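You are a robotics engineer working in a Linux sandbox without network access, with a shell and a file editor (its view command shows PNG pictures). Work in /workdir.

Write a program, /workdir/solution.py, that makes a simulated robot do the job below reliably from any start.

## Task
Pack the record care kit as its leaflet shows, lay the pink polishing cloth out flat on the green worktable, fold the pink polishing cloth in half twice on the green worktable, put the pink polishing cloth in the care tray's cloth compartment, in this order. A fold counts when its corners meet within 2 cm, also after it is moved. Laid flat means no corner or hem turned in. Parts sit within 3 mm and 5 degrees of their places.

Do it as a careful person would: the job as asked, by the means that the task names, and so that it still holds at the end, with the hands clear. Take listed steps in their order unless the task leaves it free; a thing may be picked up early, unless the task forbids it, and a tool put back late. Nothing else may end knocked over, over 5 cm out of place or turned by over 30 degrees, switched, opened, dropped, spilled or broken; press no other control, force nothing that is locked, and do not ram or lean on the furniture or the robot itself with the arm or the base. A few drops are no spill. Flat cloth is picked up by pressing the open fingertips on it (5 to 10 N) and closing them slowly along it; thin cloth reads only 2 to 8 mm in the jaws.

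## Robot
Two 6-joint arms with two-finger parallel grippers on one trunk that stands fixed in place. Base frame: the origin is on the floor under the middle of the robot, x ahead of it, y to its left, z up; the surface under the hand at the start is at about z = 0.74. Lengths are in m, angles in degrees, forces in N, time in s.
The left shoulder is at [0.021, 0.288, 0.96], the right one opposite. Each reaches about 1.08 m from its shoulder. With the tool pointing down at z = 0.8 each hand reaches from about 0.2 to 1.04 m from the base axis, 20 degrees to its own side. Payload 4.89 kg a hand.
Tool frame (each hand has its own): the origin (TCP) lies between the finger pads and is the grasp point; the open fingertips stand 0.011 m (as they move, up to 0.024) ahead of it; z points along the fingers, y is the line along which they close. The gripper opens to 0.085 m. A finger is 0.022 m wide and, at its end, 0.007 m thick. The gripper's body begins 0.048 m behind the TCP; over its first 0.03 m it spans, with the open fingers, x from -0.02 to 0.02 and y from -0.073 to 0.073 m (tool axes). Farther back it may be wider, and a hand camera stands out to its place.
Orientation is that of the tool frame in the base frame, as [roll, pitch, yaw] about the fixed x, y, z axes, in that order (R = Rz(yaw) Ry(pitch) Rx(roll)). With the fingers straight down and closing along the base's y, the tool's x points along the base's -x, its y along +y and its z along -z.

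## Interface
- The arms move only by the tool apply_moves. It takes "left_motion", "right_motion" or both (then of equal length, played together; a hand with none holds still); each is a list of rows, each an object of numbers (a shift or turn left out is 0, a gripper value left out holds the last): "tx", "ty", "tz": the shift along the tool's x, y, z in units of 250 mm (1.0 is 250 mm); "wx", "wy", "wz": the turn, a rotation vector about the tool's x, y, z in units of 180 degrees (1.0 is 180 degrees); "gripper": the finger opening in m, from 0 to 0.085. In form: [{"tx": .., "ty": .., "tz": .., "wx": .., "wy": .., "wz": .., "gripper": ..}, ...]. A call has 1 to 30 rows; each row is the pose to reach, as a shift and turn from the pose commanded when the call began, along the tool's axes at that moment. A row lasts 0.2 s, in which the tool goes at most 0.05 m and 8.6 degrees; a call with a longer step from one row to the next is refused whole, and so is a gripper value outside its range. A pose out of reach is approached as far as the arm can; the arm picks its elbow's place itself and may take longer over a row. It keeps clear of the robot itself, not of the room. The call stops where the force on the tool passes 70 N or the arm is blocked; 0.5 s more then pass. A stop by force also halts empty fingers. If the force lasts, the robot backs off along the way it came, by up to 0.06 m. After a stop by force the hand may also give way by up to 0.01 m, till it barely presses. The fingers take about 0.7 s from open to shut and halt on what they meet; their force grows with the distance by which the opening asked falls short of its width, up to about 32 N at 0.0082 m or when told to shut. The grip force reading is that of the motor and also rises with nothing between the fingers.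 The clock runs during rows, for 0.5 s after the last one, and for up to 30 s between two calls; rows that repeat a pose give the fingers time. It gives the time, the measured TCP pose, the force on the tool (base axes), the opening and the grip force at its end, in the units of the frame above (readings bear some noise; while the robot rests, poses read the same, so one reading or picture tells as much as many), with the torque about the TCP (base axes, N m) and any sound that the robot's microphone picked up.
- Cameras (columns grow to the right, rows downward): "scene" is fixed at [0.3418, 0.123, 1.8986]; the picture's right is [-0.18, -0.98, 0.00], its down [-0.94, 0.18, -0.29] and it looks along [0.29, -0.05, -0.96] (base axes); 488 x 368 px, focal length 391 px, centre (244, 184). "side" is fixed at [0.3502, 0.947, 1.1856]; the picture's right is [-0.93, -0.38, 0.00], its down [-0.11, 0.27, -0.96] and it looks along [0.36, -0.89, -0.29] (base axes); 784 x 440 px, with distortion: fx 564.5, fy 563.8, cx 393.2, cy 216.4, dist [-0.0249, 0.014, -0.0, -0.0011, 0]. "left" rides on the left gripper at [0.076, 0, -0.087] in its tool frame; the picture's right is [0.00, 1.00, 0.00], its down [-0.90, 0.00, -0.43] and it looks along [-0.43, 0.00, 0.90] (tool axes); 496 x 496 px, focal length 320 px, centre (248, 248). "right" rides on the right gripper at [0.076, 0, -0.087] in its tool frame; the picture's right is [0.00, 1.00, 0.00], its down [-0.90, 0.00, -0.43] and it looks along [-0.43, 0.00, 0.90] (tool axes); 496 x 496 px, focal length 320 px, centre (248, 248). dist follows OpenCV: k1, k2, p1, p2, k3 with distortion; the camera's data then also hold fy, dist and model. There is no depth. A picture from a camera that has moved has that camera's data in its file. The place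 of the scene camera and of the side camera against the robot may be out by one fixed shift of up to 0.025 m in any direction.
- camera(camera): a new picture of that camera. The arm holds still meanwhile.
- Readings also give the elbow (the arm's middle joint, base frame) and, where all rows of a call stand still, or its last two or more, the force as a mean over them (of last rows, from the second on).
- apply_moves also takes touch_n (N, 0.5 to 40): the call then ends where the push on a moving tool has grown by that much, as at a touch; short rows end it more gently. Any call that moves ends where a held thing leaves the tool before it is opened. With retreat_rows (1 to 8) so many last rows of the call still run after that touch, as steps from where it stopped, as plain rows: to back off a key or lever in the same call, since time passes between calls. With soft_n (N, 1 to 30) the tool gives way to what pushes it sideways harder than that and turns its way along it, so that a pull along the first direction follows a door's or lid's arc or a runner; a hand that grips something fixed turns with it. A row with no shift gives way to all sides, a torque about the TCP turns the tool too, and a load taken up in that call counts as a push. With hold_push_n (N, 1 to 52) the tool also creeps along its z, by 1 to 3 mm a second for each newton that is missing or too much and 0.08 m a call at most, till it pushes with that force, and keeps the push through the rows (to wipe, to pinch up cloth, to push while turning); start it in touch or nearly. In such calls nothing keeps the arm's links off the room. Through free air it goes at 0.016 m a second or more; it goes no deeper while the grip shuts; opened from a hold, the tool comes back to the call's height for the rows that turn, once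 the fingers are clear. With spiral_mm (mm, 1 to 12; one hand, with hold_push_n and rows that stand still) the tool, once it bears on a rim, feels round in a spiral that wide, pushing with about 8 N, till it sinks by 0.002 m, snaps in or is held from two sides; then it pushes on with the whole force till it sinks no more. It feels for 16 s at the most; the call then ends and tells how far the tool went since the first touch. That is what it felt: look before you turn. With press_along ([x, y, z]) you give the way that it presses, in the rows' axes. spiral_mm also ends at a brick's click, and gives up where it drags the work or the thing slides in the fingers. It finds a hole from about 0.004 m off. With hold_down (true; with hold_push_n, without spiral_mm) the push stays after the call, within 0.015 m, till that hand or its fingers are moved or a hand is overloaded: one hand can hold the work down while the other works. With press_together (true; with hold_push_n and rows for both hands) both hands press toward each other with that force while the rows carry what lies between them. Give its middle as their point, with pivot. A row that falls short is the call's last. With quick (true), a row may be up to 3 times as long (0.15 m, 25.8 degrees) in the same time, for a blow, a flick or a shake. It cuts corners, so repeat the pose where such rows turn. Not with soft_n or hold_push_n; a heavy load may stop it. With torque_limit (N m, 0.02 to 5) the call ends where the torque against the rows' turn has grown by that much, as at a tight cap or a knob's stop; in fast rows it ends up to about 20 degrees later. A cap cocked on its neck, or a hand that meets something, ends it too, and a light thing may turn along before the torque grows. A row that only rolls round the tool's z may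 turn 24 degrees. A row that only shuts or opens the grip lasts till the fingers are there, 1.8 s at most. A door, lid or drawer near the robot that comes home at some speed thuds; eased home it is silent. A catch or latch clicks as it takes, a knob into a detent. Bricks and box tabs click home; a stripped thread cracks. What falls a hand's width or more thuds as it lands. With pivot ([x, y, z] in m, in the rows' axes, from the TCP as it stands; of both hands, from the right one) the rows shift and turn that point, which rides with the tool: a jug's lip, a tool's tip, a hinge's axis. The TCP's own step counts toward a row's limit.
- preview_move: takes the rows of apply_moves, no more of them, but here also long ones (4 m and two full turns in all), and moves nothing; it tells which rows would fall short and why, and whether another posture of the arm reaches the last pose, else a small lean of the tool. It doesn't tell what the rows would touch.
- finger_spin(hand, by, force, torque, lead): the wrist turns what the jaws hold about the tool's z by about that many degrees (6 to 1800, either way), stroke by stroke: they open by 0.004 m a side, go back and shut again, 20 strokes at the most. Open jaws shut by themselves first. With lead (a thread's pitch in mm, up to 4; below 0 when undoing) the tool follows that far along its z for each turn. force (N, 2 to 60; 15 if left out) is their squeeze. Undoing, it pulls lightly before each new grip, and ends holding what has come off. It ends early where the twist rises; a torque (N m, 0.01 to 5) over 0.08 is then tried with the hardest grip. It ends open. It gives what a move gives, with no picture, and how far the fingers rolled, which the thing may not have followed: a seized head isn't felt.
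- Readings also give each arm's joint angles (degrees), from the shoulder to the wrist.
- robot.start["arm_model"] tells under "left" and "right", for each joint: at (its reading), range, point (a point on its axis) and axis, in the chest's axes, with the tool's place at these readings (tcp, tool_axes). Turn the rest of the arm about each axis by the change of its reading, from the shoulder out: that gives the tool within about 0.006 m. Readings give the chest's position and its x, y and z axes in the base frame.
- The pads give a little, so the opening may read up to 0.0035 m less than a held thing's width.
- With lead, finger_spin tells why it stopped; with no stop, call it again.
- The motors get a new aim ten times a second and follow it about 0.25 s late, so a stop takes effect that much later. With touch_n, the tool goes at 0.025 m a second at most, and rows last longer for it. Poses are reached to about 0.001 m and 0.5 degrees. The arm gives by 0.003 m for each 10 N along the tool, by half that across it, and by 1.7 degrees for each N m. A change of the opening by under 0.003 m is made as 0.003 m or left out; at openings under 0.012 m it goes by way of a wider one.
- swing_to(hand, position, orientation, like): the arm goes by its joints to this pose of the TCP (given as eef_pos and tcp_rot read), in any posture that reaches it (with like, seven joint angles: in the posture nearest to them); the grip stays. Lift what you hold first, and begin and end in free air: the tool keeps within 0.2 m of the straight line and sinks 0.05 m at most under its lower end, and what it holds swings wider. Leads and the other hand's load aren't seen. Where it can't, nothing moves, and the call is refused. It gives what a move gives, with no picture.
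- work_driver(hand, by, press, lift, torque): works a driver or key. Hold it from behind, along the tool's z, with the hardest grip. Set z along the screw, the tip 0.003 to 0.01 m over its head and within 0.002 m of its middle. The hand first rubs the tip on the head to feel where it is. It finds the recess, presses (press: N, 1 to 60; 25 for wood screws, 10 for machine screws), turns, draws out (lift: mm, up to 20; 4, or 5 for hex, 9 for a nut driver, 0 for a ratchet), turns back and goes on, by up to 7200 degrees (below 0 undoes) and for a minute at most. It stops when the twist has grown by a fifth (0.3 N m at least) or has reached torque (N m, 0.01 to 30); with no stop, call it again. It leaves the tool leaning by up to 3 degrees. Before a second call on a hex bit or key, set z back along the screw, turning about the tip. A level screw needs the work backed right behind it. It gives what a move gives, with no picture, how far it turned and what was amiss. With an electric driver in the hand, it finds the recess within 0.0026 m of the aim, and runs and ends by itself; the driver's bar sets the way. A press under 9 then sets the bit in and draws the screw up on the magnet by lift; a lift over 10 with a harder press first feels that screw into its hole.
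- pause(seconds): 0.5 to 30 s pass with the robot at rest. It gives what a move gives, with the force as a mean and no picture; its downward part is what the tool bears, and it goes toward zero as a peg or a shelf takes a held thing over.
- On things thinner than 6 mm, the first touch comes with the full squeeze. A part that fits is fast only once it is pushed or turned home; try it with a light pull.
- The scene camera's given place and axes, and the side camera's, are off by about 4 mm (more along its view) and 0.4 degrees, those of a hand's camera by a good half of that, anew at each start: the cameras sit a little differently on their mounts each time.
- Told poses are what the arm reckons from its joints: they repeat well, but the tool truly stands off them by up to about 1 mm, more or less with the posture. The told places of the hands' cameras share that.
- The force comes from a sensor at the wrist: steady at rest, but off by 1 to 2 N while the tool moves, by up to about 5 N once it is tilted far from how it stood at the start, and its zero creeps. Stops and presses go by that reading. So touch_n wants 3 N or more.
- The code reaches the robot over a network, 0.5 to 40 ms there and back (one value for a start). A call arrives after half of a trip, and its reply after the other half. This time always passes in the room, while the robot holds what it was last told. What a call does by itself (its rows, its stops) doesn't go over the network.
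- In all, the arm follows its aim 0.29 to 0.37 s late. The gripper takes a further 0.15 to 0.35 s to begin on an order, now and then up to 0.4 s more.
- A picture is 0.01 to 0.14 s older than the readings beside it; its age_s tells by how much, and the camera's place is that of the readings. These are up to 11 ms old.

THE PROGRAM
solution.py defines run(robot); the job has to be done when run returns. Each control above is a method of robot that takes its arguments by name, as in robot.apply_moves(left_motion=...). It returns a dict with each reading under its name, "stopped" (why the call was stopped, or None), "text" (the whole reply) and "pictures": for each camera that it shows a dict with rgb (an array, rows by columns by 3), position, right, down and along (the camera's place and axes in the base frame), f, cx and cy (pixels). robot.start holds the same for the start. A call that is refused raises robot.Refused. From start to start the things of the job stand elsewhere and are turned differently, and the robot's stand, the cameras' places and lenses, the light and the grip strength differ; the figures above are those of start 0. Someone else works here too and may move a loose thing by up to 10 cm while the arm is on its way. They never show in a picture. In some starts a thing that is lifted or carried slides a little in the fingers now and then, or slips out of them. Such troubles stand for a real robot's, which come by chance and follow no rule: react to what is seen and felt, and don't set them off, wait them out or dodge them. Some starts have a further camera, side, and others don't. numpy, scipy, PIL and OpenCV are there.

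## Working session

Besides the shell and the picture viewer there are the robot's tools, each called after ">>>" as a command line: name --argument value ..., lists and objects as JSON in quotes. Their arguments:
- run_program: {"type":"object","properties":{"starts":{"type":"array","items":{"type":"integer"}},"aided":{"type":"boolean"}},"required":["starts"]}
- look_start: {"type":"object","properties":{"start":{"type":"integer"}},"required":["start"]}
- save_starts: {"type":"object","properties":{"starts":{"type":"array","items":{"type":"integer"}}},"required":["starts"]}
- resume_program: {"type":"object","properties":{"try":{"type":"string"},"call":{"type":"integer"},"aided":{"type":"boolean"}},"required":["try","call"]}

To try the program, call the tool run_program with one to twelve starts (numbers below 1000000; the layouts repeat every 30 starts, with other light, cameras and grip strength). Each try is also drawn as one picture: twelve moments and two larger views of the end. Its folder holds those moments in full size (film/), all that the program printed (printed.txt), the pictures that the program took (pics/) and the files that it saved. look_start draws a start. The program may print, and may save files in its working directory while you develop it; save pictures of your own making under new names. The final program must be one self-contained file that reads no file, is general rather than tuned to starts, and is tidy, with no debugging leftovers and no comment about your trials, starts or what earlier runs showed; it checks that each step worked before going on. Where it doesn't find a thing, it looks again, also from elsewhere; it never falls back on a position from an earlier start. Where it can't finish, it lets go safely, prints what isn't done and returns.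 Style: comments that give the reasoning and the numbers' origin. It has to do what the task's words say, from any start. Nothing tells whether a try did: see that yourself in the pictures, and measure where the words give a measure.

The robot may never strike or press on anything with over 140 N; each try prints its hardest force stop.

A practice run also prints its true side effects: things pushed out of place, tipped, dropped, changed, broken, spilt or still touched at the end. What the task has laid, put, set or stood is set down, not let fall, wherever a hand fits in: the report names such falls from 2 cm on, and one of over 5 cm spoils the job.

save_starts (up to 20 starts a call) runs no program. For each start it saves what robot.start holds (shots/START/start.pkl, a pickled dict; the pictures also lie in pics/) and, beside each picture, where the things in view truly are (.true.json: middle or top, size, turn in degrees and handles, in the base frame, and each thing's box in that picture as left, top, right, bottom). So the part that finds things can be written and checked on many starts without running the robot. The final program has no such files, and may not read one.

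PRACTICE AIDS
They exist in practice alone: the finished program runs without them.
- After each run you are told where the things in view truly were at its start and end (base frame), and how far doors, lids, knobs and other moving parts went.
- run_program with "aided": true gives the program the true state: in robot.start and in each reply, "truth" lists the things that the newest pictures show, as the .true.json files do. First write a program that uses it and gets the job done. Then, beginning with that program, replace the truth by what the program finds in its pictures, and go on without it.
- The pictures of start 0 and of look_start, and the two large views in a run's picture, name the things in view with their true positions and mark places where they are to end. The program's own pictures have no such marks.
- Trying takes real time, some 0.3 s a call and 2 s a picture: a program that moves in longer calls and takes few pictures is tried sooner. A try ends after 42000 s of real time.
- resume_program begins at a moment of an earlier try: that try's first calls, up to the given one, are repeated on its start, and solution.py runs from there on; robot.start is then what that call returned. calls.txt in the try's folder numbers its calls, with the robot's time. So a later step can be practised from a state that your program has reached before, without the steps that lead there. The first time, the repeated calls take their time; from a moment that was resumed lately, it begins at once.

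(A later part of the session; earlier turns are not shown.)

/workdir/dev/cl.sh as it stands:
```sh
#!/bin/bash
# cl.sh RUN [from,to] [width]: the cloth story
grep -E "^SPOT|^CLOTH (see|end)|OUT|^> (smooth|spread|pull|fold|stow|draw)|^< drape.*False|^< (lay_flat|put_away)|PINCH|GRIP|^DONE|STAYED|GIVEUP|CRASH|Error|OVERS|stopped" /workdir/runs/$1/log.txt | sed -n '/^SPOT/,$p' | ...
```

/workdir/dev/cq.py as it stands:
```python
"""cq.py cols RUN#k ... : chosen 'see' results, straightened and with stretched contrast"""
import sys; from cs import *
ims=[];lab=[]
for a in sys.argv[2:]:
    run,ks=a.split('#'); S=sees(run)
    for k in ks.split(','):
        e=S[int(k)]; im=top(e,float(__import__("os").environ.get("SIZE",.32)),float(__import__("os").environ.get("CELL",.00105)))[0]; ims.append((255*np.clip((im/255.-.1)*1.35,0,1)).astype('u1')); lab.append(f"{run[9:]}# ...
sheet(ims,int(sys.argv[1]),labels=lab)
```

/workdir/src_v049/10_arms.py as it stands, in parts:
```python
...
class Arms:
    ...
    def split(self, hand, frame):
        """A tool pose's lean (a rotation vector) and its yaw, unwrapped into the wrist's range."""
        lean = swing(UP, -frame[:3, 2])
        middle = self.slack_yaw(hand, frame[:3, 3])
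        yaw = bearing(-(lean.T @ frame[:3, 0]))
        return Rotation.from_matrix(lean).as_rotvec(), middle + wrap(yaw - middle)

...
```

```bash
cd /workdir; grep -E "^> |^SPOT|apply" runs/053_start73/log.txt | awk '/apply/{match($0,/real [0-9]+\/[0-9]+ t [0-9.]+/); last=substr($0,RSTART,RLENGTH); next} {print last, "|", substr($0,1,40)}'; grep -c pic runs/053_start73/log.txt; sed -n 1,75p src/50_bench.py; cat dev/r2.py | head -40
```

```text
real 10/452 t 65.6 | SPOT [0.58 0.15] 0.94 [0.67, -0.23, 0.74
real 10/452 t 65.6 | > lay_flat 
real 12/465 t 67.6 | > pull ([0.58  0.274],[-0.992  0.127],98
real 18/657 t 81.3 | > draw left,66.89,False
real 16/797 t 93.5 | > smooth [0.977 0.213]
real 10/963 t 112.7 | > fold_once 
real 13/1494 t 146.1 | > fold_twice 
real 11/3068 t 214.2 | > put_away 
real 10/3079 t 216.3 | > stow 
real 6/3680 t 264.4 | > lay_flat 
37
# ------------------------------------------------------------------------------------------------
# What is known of the bench
# ------------------------------------------------------------------------------------------------

SAFE_Z = 0.89                       # the TCP's height at which shut fingers pass over the tall bottle
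PARKED = {"left": tool([0.40, 0.60, 1.05]), "right": tool([0.42, -0.45, 1.05])}
TRAY_MET = 0.35                     # a true fit meets about 0.7 of the tray's borders, a false one under 0.2


def overlook(point, height, yaw=0.0, lean=12.0):
    """A tool pose whose camera is that high over the table and has the point clear of the fingers."""
    frame = tool(np.zeros(3), yaw, lean * toward(yaw))
    eye = np.array([*(np.asarray(point)[:2] - 0.03 * height * toward(yaw)), TABLE_Z + height])
    return shifted(frame, eye - apply(frame, CAMERA_IN_TOOL[:3, 3]))


@functools.lru_cache(maxsize=None)
def hand_points(opening):
    """Points over the gripper, its camera and the wrist, for clearance checks; the first 60 are on a fingertip."""
    weights = np.array([np.prod(np.where(list(itertools.product((0, 1), repeat=3)), mix, 1 - np.array(mix)), 1)
                        for mix in itertools.product((0, 0.33, 0.67, 1), (0, 0.25, 0.5, 0.75, 1), (0, 0.5, 1))])
    camera = [(x, y, z) for z in (-0.072, -0.125) for x in (0.04, 0.10) for y in (-0.028, 0.028)]
    wrist = [(x, y, z) for z in (-0.16, -0.30) for x in (-0.06, 0.06) for y in (-0.06, 0.06)]
    return np.vstack([weights @ block for block in [*hand_blocks(opening), np.array(camera), np.array(wrist)]])


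class Bench:
    """The tray and the parts as last seen, and the cameras that see them."""

    def __init__(self, robot):
        self.robot = robot
        self.arms = Arms(robot)
        self.mount = {hand: np.eye(4) for hand in HANDS}
        self.tray = None
        self.loose = {}             # part -> frame
        self.packed = []
        self.wide_views = []

    def look(self, hand):
        picture = self.robot.camera(camera=hand)["pictures"][hand]
        return View(picture, self.mount[hand], self.arms.gap(hand))

    def view_from(self, hand, frame):
        """Go there over the top of everything, and take a picture."""
        here = self.arms.aim[hand]
        way = [at_height(here, SAFE_Z)] if here[2, 3] < SAFE_Z - 0.005 else []
        self.arms.travel(**{hand: way + [frame]})
        return self.look(hand)

    def places(self):
        return {**self.loose, **{part: self.tray @ part.pocket for part in self.packed}}

    def clearance(self, points, but=None):
        """The least distance of these points from the parts and the tray."""
        local = apply(inverse(self.tray), points)
        foam, cloth = (outside(size, local - [x, 0, 0]) for x, size in (FOAM_BAY, CLOTH_BAY))
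        walls = np.maximum(outside(TRAY_SIZE, local), -np.minimum(foam, cloth))
        least = min(block_distance(across, local[:, 2] - top).min()
                    for across, top in ((walls, TRAY_TOP), (foam, FOAM_TOP), (cloth, POCKET_FLOOR)))
        for part, frame in self.places().items():
            near = points[dist(points, part.middle(frame)) < np.hypot(part.radius, part.height / 2) + 0.03]
            if part is not but and len(near):
                least = min(least, part.distance(apply(inverse(frame), near)).min())
        return least

    def without_parts(self, view, extra=()):
        """A copy of the view in which the known parts block the sight."""
        other = copy.copy(view)
        other.clear = view.clear.copy()
        for part, frame in [*self.places().items(), *extra]:
            other.hide(apply(frame, part.edge))
        return other

    def track_tray(self, views, held=()):
        """Bring the tray's place up to date, searching if it has been moved; False if it isn't to be seen."""

KEY = []
def resumed(body):
    def run(robot):
        import base64
        try:
            r = Spy(robot); SPY.append(r); r.camera('scene')
            key = RUN
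            bench = Bench(r); bench.mount, bench.tray = _pickle.loads(base64.b64decode(STATE[key][0])); bench.packed = list(KIT)
            f = Folder(bench); f.spot = np.array(STATE[key][1]); tx, ty = STATE[key][2]
            P = f.plan.points; f.bare = (P[..., 0] > tx - 0.32) & (P[..., 0] < tx + 0.27) & (P[..., 1] > ty + 0.19) & (P[..., 1] < ty + 0.69); f.far_x = tx + 0.21
            f.place = truth('start')[:, :2].mean(0) - [0, 0.06]
            body(r, f); log('DONE')
        except GiveUp as e: log('GIVEUP', e)
        except Exception:
            import traceback; log('CRASH', traceback.format_exc())
        SPY[0].camera('scene'); truth('end')
    return run
def shot(tag, cams=('side',)):
    for c in cams: SPY[0].camera(c)
    return truth(tag)
```

```bash
cd /workdir; dev/cl.sh 053_start62 1,12 170; dev/cl.sh 053_start76 1,9 170; dev/cl.sh 053_start87 5,16 170; dev/cl.sh 053_start67 5,30 170; cd dev;  python cq.py 6 053_start60#0,1,2,3,4,5 053_start76#0,1,2,3,4 053_start87#1 053_start63#1,2,3 053_start68#1,2,3 053_start67#1,2,3,4,5 053_start73#2
```

```text
SPOT [0.62  0.245] 1.03 [0.77, -0.13, 0.74]
see 818,485,1 821,392,1 855,278,1 720,408,1 open 0.3 top 61 d 93 119 187 125 x 210 102
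  OUT sides [157. 151.  84. 195.] span [178. 232.] area 0.297  True 825,493:0.67*0 855,276:0.64*2 719,407:0.42*3 868,466:0.30- 779,255:0.18-
> pull ([0.713 0.386],[-0.974  0.228],180,0,0)
  PINCH l 727,382 g60 lean0 -> 2.9;
> draw left,52.37,False
see 601,344,1 734,350,1 721,100,1 481,127,1 open 0.81 top 21 d 133 250 242 248 x 272 337
  OUT sides [189. 255. 239. 249.] span [239. 269.] area 0.803  True 720,101:0.69*2 479,120:0.65*3 545,369:0.65- 735,350:0.54*1
> spread [-1. -0.]
 [70] apply 8 {'hold_push_n': 7.0} t 105.3 stopped in row 5 (right hand): the held thing left the tool;
  PINCH l 554,359 g60 lean0 -> 2.0; r 492,127 g60 lean0 -> 1.7;
  GRIP l:0/40 r:3/2 233 [-1. -0.]
SPOT [0.62  0.205] 1.035 [0.77, -0.18, 0.74]
see 852,467,1 892,392,1 991,352,2 856,367,1 open 0.28 top 61 d 85 107 136 100 x 180 44
  OUT sides [175.  46. 209. 108.] span [145. 220.] area 0.279  True 994,355:0.41*2 848,488:0.23- 897,490:0.13- 934,415:0.10- 948,372:0.03-
> pull ([0.838 0.339],[-0.942 -0.335],180,0,0)
  PINCH l 850,343 g60 lean0 -> 3.7;
> draw left,37.5,False
see 606,291,1 745,257,1 685,21,1 530,84,1 open 0.72 top 39 d 143 244 167 221 x 281 276
  OUT sides [192. 230. 195. 244.] span [208. 250.] area 0.715  True 743,256:0.69*1 559,308:0.52- 501,86:0.52- 683,18:0.45*2
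> spread [-1. -0.]
  PINCH l 607,334 g60 lean0 -> 2.8;
> draw left,65.22,False
see 560,313,1 595,317,23 704,146,1 464,82,1 open 0.63 top 47 d 42 204 248 250 x 221 270
  OUT sides [208. 112. 249. 247.] span [245. 246.] area 0.629  True 704,147:0.75*2 484,336:0.63- 465,85:0.53*3 593,323:0.51*1 544,342:0.23-
> spread [1. 0.]
  PINCH l 692,153 g60 lean0 -> 2.0; r 475,95 g60 lean0 -> 2.5;
  GRIP l:2/8 r:3/13 223 [1. 0.]
see 511,76,4 527,326,1 707,314,17 714,81,1 open 0.7 top 30 d 251 181 234 203 x 309 308
  OUT sides [241. 184. 250. 200.] span [209. 250.] area 0.684  True 527,327:0.74*1 511,76:0.72*0 709,78:0.50*3 711,318:0.36*2 672,81:0.05-
> spread [-1. -0.]
  PINCH l 543,304 g46 lean0 -> 2.8; r 529,99 g46 lean0 -> 3.1;
  GRIP l:1/30 r:0/25 199 [-1. -0.]
  PINCH l 776,380 g60 lean0 -> 2.1;
> draw left,33.6,False
see 611,368,2 719,398,1 711,146,1 466,179,6 open 0.78 top 29 d 112 252 247 238 x 243 335
  OUT sides [170. 244. 253. 251.] span [253. 265.] area 0.779  True 711,145:0.68*2 461,181:0.62*3 720,397:0.61*1 551,407:0.50-
> spread [1. 0.]
  PINCH l 710,389 g60 lean0 -> 1.6; r 703,154 g60 lean0 -> 2.3;
  GRIP l:1/10 r:2/3 233 [1. 0.]
see 484,415,1 651,345,8 739,180,2 505,160,1 open 0.92 top 17 d 181 187 235 256 x 347 236
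  OUT sides [266. 163. 256. 235.] span [256. 286.] area 0.909  True 485,414:0.67*0 505,159:0.64*3 739,179:0.39*2 747,336:0.18- 643,428:0.17-
> smooth [1. 0.]
see 517,425,1 685,348,10 776,180,1 530,171,1 open 0.94 top 13 d 185 191 246 254 x 357 235
  OUT sides [254. 176. 254. 246.] span [262. 287.] area 0.927  True 517,425:0.66*0 529,171:0.66*3 775,179:0.46*2 780,337:0.25- 677,433:0.18-
> spread [-1. -0.]
  PINCH l 526,416 g60 lean0 -> 2.3; r 538,181 g60 lean0 -> 1.6;
  GRIP l:0/5 r:3/5 233 [-1. -0.]
see 447,421,1 644,438,5 650,182,1 449,188,1 open 0.77 top 33 d 198 256 201 233 x 314 317
  OUT sides [255. 200. 237. 201.] span [209. 261.] area 0.758  True 650,181:0.54*2 645,435:0.54*1 449,183:0.41*3 443,417:0.39*0 482,437:0.19-
> spread [1. 0.]
  PINCH l 636,426 g60 lean0 -> 2.1; r 642,190 g60 lean0 -> 2.3;
  GRIP l:1/5 r:2/2 232 [1. 0.]
see 506,441,4 698,422,1 705,183,1 494,188,1 open 0.8 top 24 d 193 239 211 253 x 326 310
  OUT sides [200. 253. 214. 238.] span [222. 269.] area 0.787  True 505,441:0.61*0 497,185:0.46*3 710,185:0.27*2 701,415:0.24*1 674,437:0.16-
GIVEUP dev time
end 506,441,4 698,422,1 705,183,1 494,188,1 open 0.8 top 24 d 193 239 211 253 x 326 310
```

View /tmp/m.png

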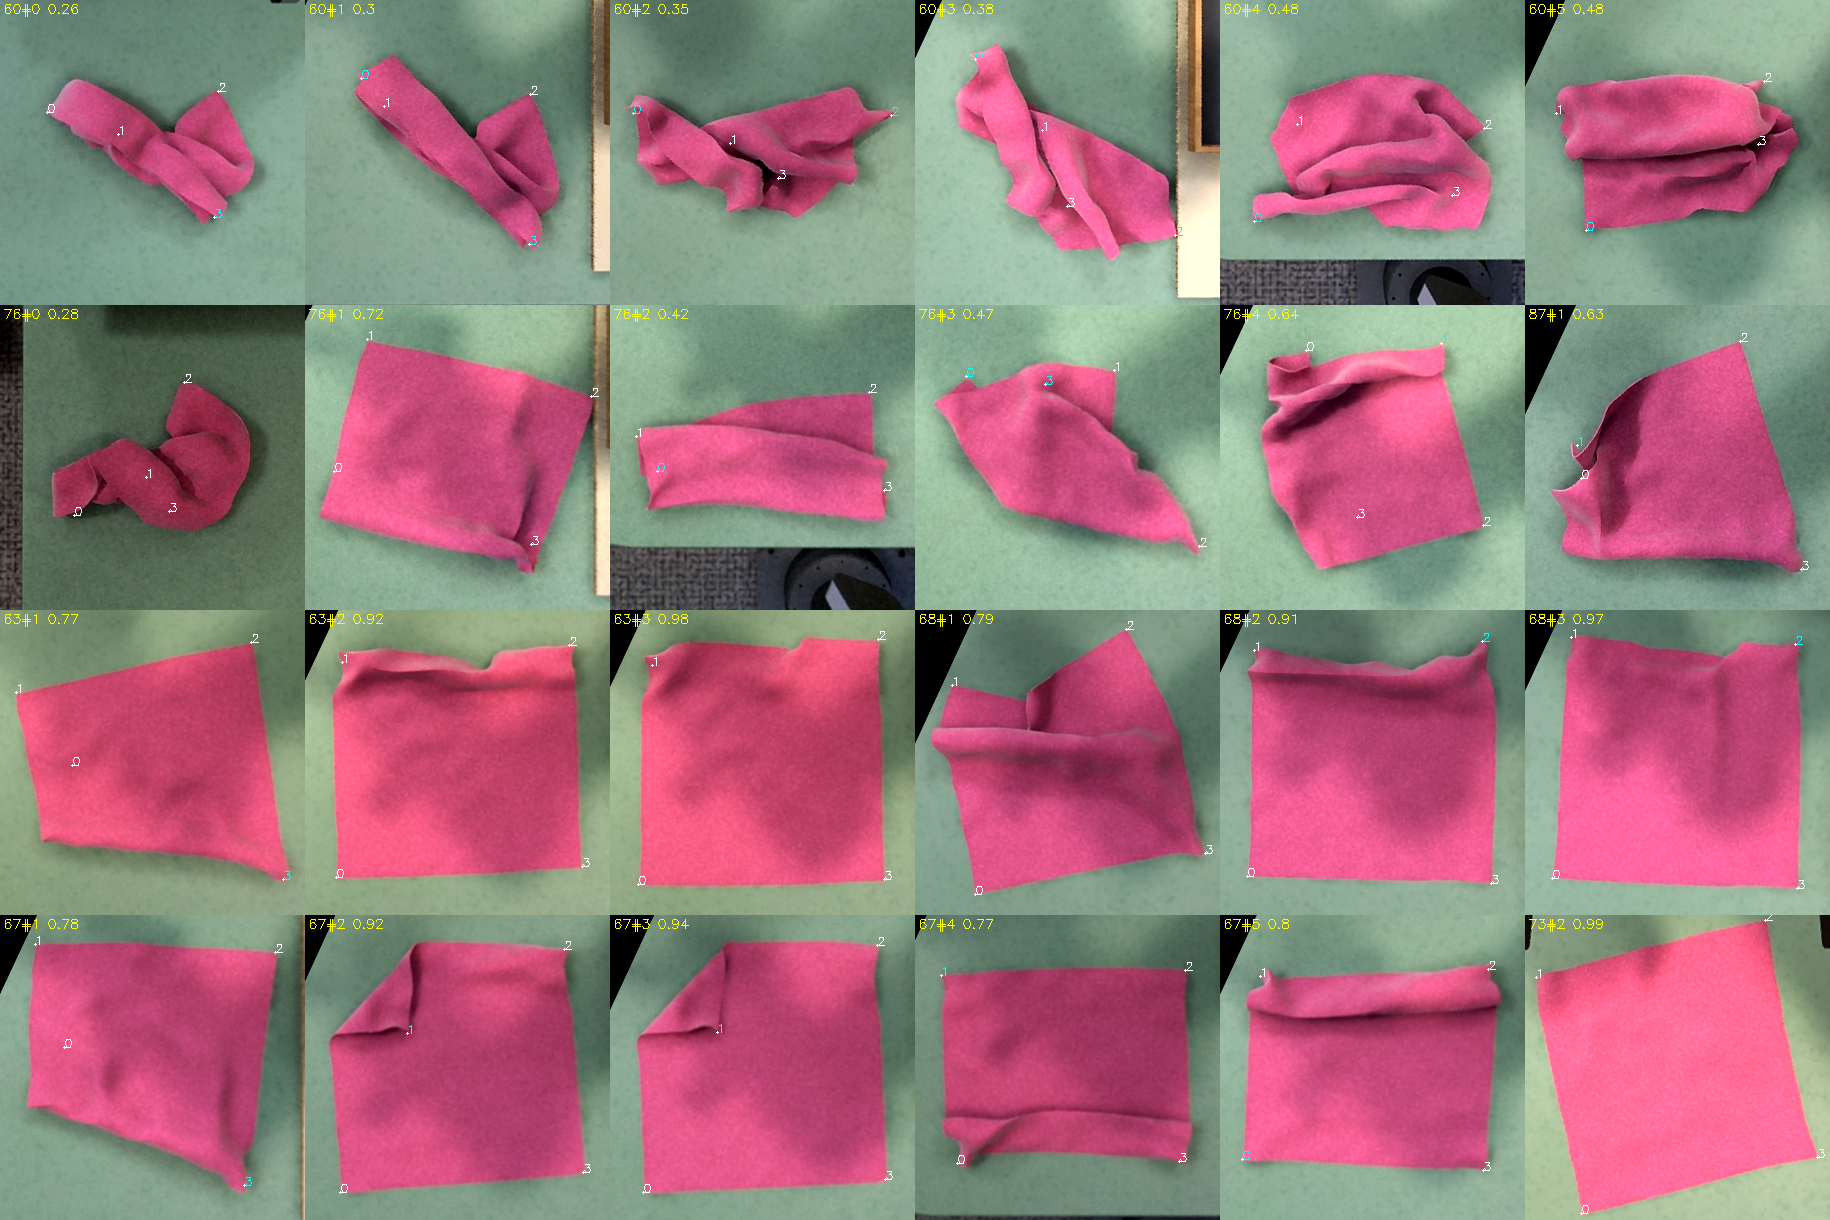

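```bash
cd /workdir; for d in runs/046_start* runs/049_start* runs/053_start*; do grep -E "^CLOTH see|OUT|^> fold_once" $d/log.txt | python3 -c "
import sys,re
L=[l.rstrip() for l in sys.stdin]
for i,l in enumerate(L):
    m=re.search(r'sides \[(.*?)\] span \[(.*?)\] area ([0-9.]+) (FLAT)?',l)
    if m and float(m[3])>0.945:
        t=L[i-1].split(); nxt=''
        if i+2<len(L) and L[i+1].startswith('> fold_once'):
            w=L[i+2].split(); d=[int(x) for x in w[11:15]]; nxt='F1 %s'%(min((d[0],d[2]),(d[1],d[3]),key=sum),)
        print('${d#runs/0}'.replace('_start','/'),m[3],m[1].replace('.',''),m[4] or '-','true',t[7],'top',t[9],*t[11:15],nxt)
"; done | sort -k2,2 -r
```

```text
49/38 1.003 258 242 243 258 - true 0.98 top 12 254 253 227 226 
49/38 0.998 259 241 244 255 - true 1.0 top 10 256 253 228 226 
49/38 0.996 257 242 241 256 - true 0.99 top 10 255 254 227 227 
49/38 0.995 257 242 243 256 - true 1.0 top 15 253 252 228 226 
49/38 0.994 256 240 245 255 - true 1.0 top 12 253 253 228 226 
49/36 0.992 256 252 253 250 FLAT true 0.99 top 9 254 250 253 252 F1 (6, 2)
49/46 0.990 258 254 253 253 FLAT true 1.0 top 10 257 251 254 254 F1 (5, 5)
49/32 0.990 246 254 255 254 FLAT true 1.0 top 8 256 255 247 255 F1 (2, 4)
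49/30 0.990 247 251 254 258 FLAT true 0.98 top 14 242 250 253 252 F1 (10, 9)
49/43 0.989 255 228 260 255 - true 0.99 top 13 252 253 233 224 
49/34 0.988 255 255 254 252 FLAT true 0.98 top 6 255 254 255 257 F1 (4, 2)
53/65 0.987 246 251 254 247 FLAT true 0.98 top 12 248 246 246 256 F1 (10, 4)
49/40 0.987 248 250 256 251 FLAT true 0.98 top 12 248 248 251 248 F1 (3, 18)
49/38 0.985 257 244 238 249 - true 0.98 top 13 254 248 225 228 
46/7 0.985 250 253 257 246 FLAT true 0.99 top 11 253 249 247 259 F1 (7, 6)
46/3 0.984 247 259 241 255 FLAT true 1.0 top 11 246 254 243 258 F1 (6, 4)
49/50 0.983 253 240 256 255 FLAT true 1.0 top 18 255 237 255 255 F1 (14, 7)
46/9 0.981 249 250 257 247 FLAT true 0.99 top 9 250 249 250 257 F1 (3, 2)
49/43 0.980 250 220 256 249 - true 0.99 top 14 246 252 225 219 
46/27 0.980 257 252 256 244 FLAT true 1.0 top 11 251 258 248 253 F1 (8, 4)
53/87 0.978 255 256 249 251 FLAT true 0.99 top 13 247 255 255 250 F1 (3, 11)
49/47 0.978 252 249 232 239 - true 0.98 top 15 233 238 231 229 
49/43 0.976 245 246 220 255 - true 0.98 top 14 233 249 225 219 
53/73 0.975 246 252 253 255 FLAT true 0.99 top 7 252 247 255 255 F1 (13, 7)
49/47 0.975 253 249 223 240 - true 0.98 top 20 231 237 208 237 
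49/38 0.975 255 244 238 250 - true 0.99 top 18 252 247 224 228 
46/28 0.975 248 256 255 246 FLAT true 0.98 top 12 246 256 255 249 F1 (4, 4)
53/63 0.973 246 240 257 252 FLAT true 0.98 top 15 230 240 252 258 F1 (27, 5)
49/53 0.969 253 237 253 240 FLAT true 0.99 top 16 252 238 255 243 F1 (37, 18)
49/53 0.968 234 253 256 254 - true 0.98 top 14 256 254 236 256 
49/38 0.967 249 255 242 239 - true 0.96 top 20 252 246 222 228 
49/43 0.965 254 253 216 254 - true 0.97 top 13 250 254 227 209 
46/18 0.965 254 253 238 249 FLAT true 0.97 top 18 244 253 249 228 F1 (14, 3)
49/43 0.964 249 251 223 256 - true 0.97 top 16 249 256 224 218 
49/30 0.964 253 234 252 251 - true 0.97 top 15 231 238 248 250 
46/15 0.964 253 250 255 248 - true 0.98 top 18 252 251 248 256 
46/15 0.964 245 257 247 245 FLAT true 0.98 top 15 246 246 253 257 F1 (5, 5)
49/38 0.962 245 256 246 230 - true 0.96 top 16 253 246 222 228 
46/5 0.961 260 238 253 235 - true 0.97 top 16 250 235 258 237 
46/5 0.961 241 254 235 258 - true 0.98 top 17 252 243 258 234 F1 (3, 2)
46/5 0.960 258 239 252 234 - true 0.97 top 17 249 236 258 236 
53/81 0.959 255 248 233 256 - true 0.96 top 16 256 256 219 248 
49/47 0.958 226 255 235 247 - true 0.96 top 18 222 224 236 237 
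49/38 0.958 247 255 244 235 - true 0.96 top 20 252 243 221 228 
46/3 0.958 257 250 257 237 - true 0.96 top 21 247 257 231 250 
46/24 0.958 245 247 248 258 - true 0.96 top 13 246 258 248 246 
53/68 0.957 255 257 258 238 FLAT true 0.97 top 16 254 235 256 257 F1 (7, 5)
49/40 0.956 228 234 254 247 - true 0.95 top 20 247 245 250 211 
46/21 0.956 250 257 238 254 FLAT true 0.97 top 17 249 249 241 258 F1 (3, 4)
46/24 0.955 250 258 247 252 - true 0.97 top 21 252 249 244 259 
46/5 0.953 240 254 238 258 - true 0.96 top 18 247 232 259 242 
46/1 0.952 255 251 251 238 FLAT true 0.97 top 15 250 258 229 239 F1 (8, 4)
49/43 0.951 246 249 223 243 - true 0.96 top 17 246 244 214 221 
46/24 0.950 256 245 247 238 FLAT true 0.97 top 17 247 256 228 243 F1 (2, 3)
46/12 0.950 249 236 248 243 - true 0.96 top 16 230 250 245 244 
49/43 0.949 246 247 224 241 - true 0.97 top 17 240 243 214 222 
53/73 0.948 246 253 247 249 - true 0.96 top 14 253 247 250 247 
46/15 0.948 259 252 248 240 - true 0.95 top 17 251 258 233 244 
49/34 0.947 253 255 237 250 - true 0.95 top 18 253 249 231 258 
49/43 0.946 244 253 238 251 - true 0.96 top 16 255 244 250 240 
```

```bash
cd /workdir; for s in 63 65 73; do grep -E "OUT|^CLOTH (see|before)|^> |^< put" runs/053_start$s/log.txt | sed -n '/fold_once/,$p' | grep OUT | cut -c1-100; grep "pic v" runs/053_start$s/log.txt | tail -14 | awk '{printf "%s:%s:%s ", $3,$4,$5}'; echo; done; cat dev/zh.py
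```

```text
  OUT sides [129. 263. 129. 258.] span [137. 264.] area 0.517  True 437,277:0.71*3 691,346:0.71*0 72
  OUT sides [131. 130. 126. 129.] span [132. 135.] area 0.263  True 478,291:0.60- 602,320:0.57*0 635
  OUT sides [106. 126. 130. 129.] span [134. 136.] area 0.250  True 730,-95:0.67- 736,35:0.67*0 600,
  OUT sides [112. 131. 136. 134.] span [141. 141.] area 0.274  True 740,38:0.50*0 733,-99:0.49- 597,
v027:scene:fold_once: v028:right: v029:left:fold_twice: v030:side:fold_twice: v031:scene:fold_twice: v032:right: v033:right:put_away: v034:side:stow: v035:scene:stow: v036:right:put_away: v037:right:put_away: v038:right:put_away: v039:right:lay_flat: v040:scene:lay_flat: 
  OUT sides [130. 261. 130. 261.] span [139. 265.] area 0.519  True 692,346:0.81*0 440,279:0.62*3 46
  OUT sides [129. 135. 126. 130.] span [136. 142.] area 0.270  True 607,320:0.75*0 636,195:0.60- 475
  OUT sides [130. 116. 127. 133.] span [141. 144.] area 0.265  True 646,-87:0.62- 637,42:0.50*0 512,
v025:scene:fold_once: v026:right: v027:left:fold_twice: v028:left:fold_twice: v029:side:fold_twice: v030:scene:fold_twice: v031:right: v032:right:put_away: v033:side:stow: v034:scene:stow: v035:right:put_away: v036:right:put_away: v037:right:put_away: v038:scene: 
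  OUT sides [129. 265. 127. 254.] span [132. 264.] area 0.508  True 436,176:0.80*2 691,246:0.78*0 47
  OUT sides [128. 130. 126. 131.] span [133. 145.] area 0.273  True 460,179:0.64- 510,64:0.53- 632,1
  OUT sides [132. 133. 135. 130.] span [136. 147.] area 0.276  True 702,-186:0.75- 564,-185:0.68- 69
  OUT sides [137. 138. 139. 135.] span [142. 154.] area 0.302  True 704,-189:0.62- 561,-188:0.49- 71
v024:right: v025:left:fold_twice: v026:left:fold_twice: v027:side:fold_twice: v028:scene:fold_twice: v029:right: v030:right:put_away: v031:side:stow: v032:scene:stow: v033:right:put_away: v034:right:put_away: v035:right:put_away: v036:right:lay_flat: v037:scene:lay_flat: 
import sys; from util import *; from scipy import ndimage
# zh.py cols h scale which RUN:n,..  zoom on a true corner (or 'all')
cols,h,sc,which=int(sys.argv[1]),int(sys.argv[2]),float(sys.argv[3]),sys.argv[4]; ims=[];lab=[]
for a in sys.argv[5:]:
    run,ns=a.split(':')
    for n in ns.split(','):
        d=load(f'/workdir/runs/{run}/v{int(n):03d}.pkl'); p=d['pic']; im=p['rgb']; H,W=im.shape[:2]
        C=np.array(d['all']['pink polishing cloth']['own_corners']); q=(C-p['position'])@np.array([p['right'],p['down'],p['along']]).T; uv=q[:,:2]/q[:,2:]*p['f']+[p['cx'],p['cy']]
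        x,y=(uv.mean(0) if which=='all' else uv[int(which)]).astype(int)
        y=np.clip(y,h,H-h); x=np.clip(x,h,W-h); o=cv2.resize((255*(im[y-h:y+h,x-h:x+h]/255.)**0.7).astype('u1'),None,fx=sc,fy=sc,interpolation=cv2.INTER_CUBIC)
        for k,u in enumerate(uv): c=tuple(((u-[x-h,y-h])*sc).astype(int)); cv2.circle(o,c,2,(255,255,0),-1); cv2.putText(o,str(k),c,0,.5,(255,255,0),1)
        ims.append(o); lab.append(f'{run[:3]}/{run[9:]} v{n}')
sheet(ims,cols,labels=lab)
```

```bash
cd /workdir/dev; python zh.py 4 125 1.8 all 053_start63:28,32,36,37 053_start65:26,31,35,36 053_start73:24,29,33,34
```

```text
(no output)
```

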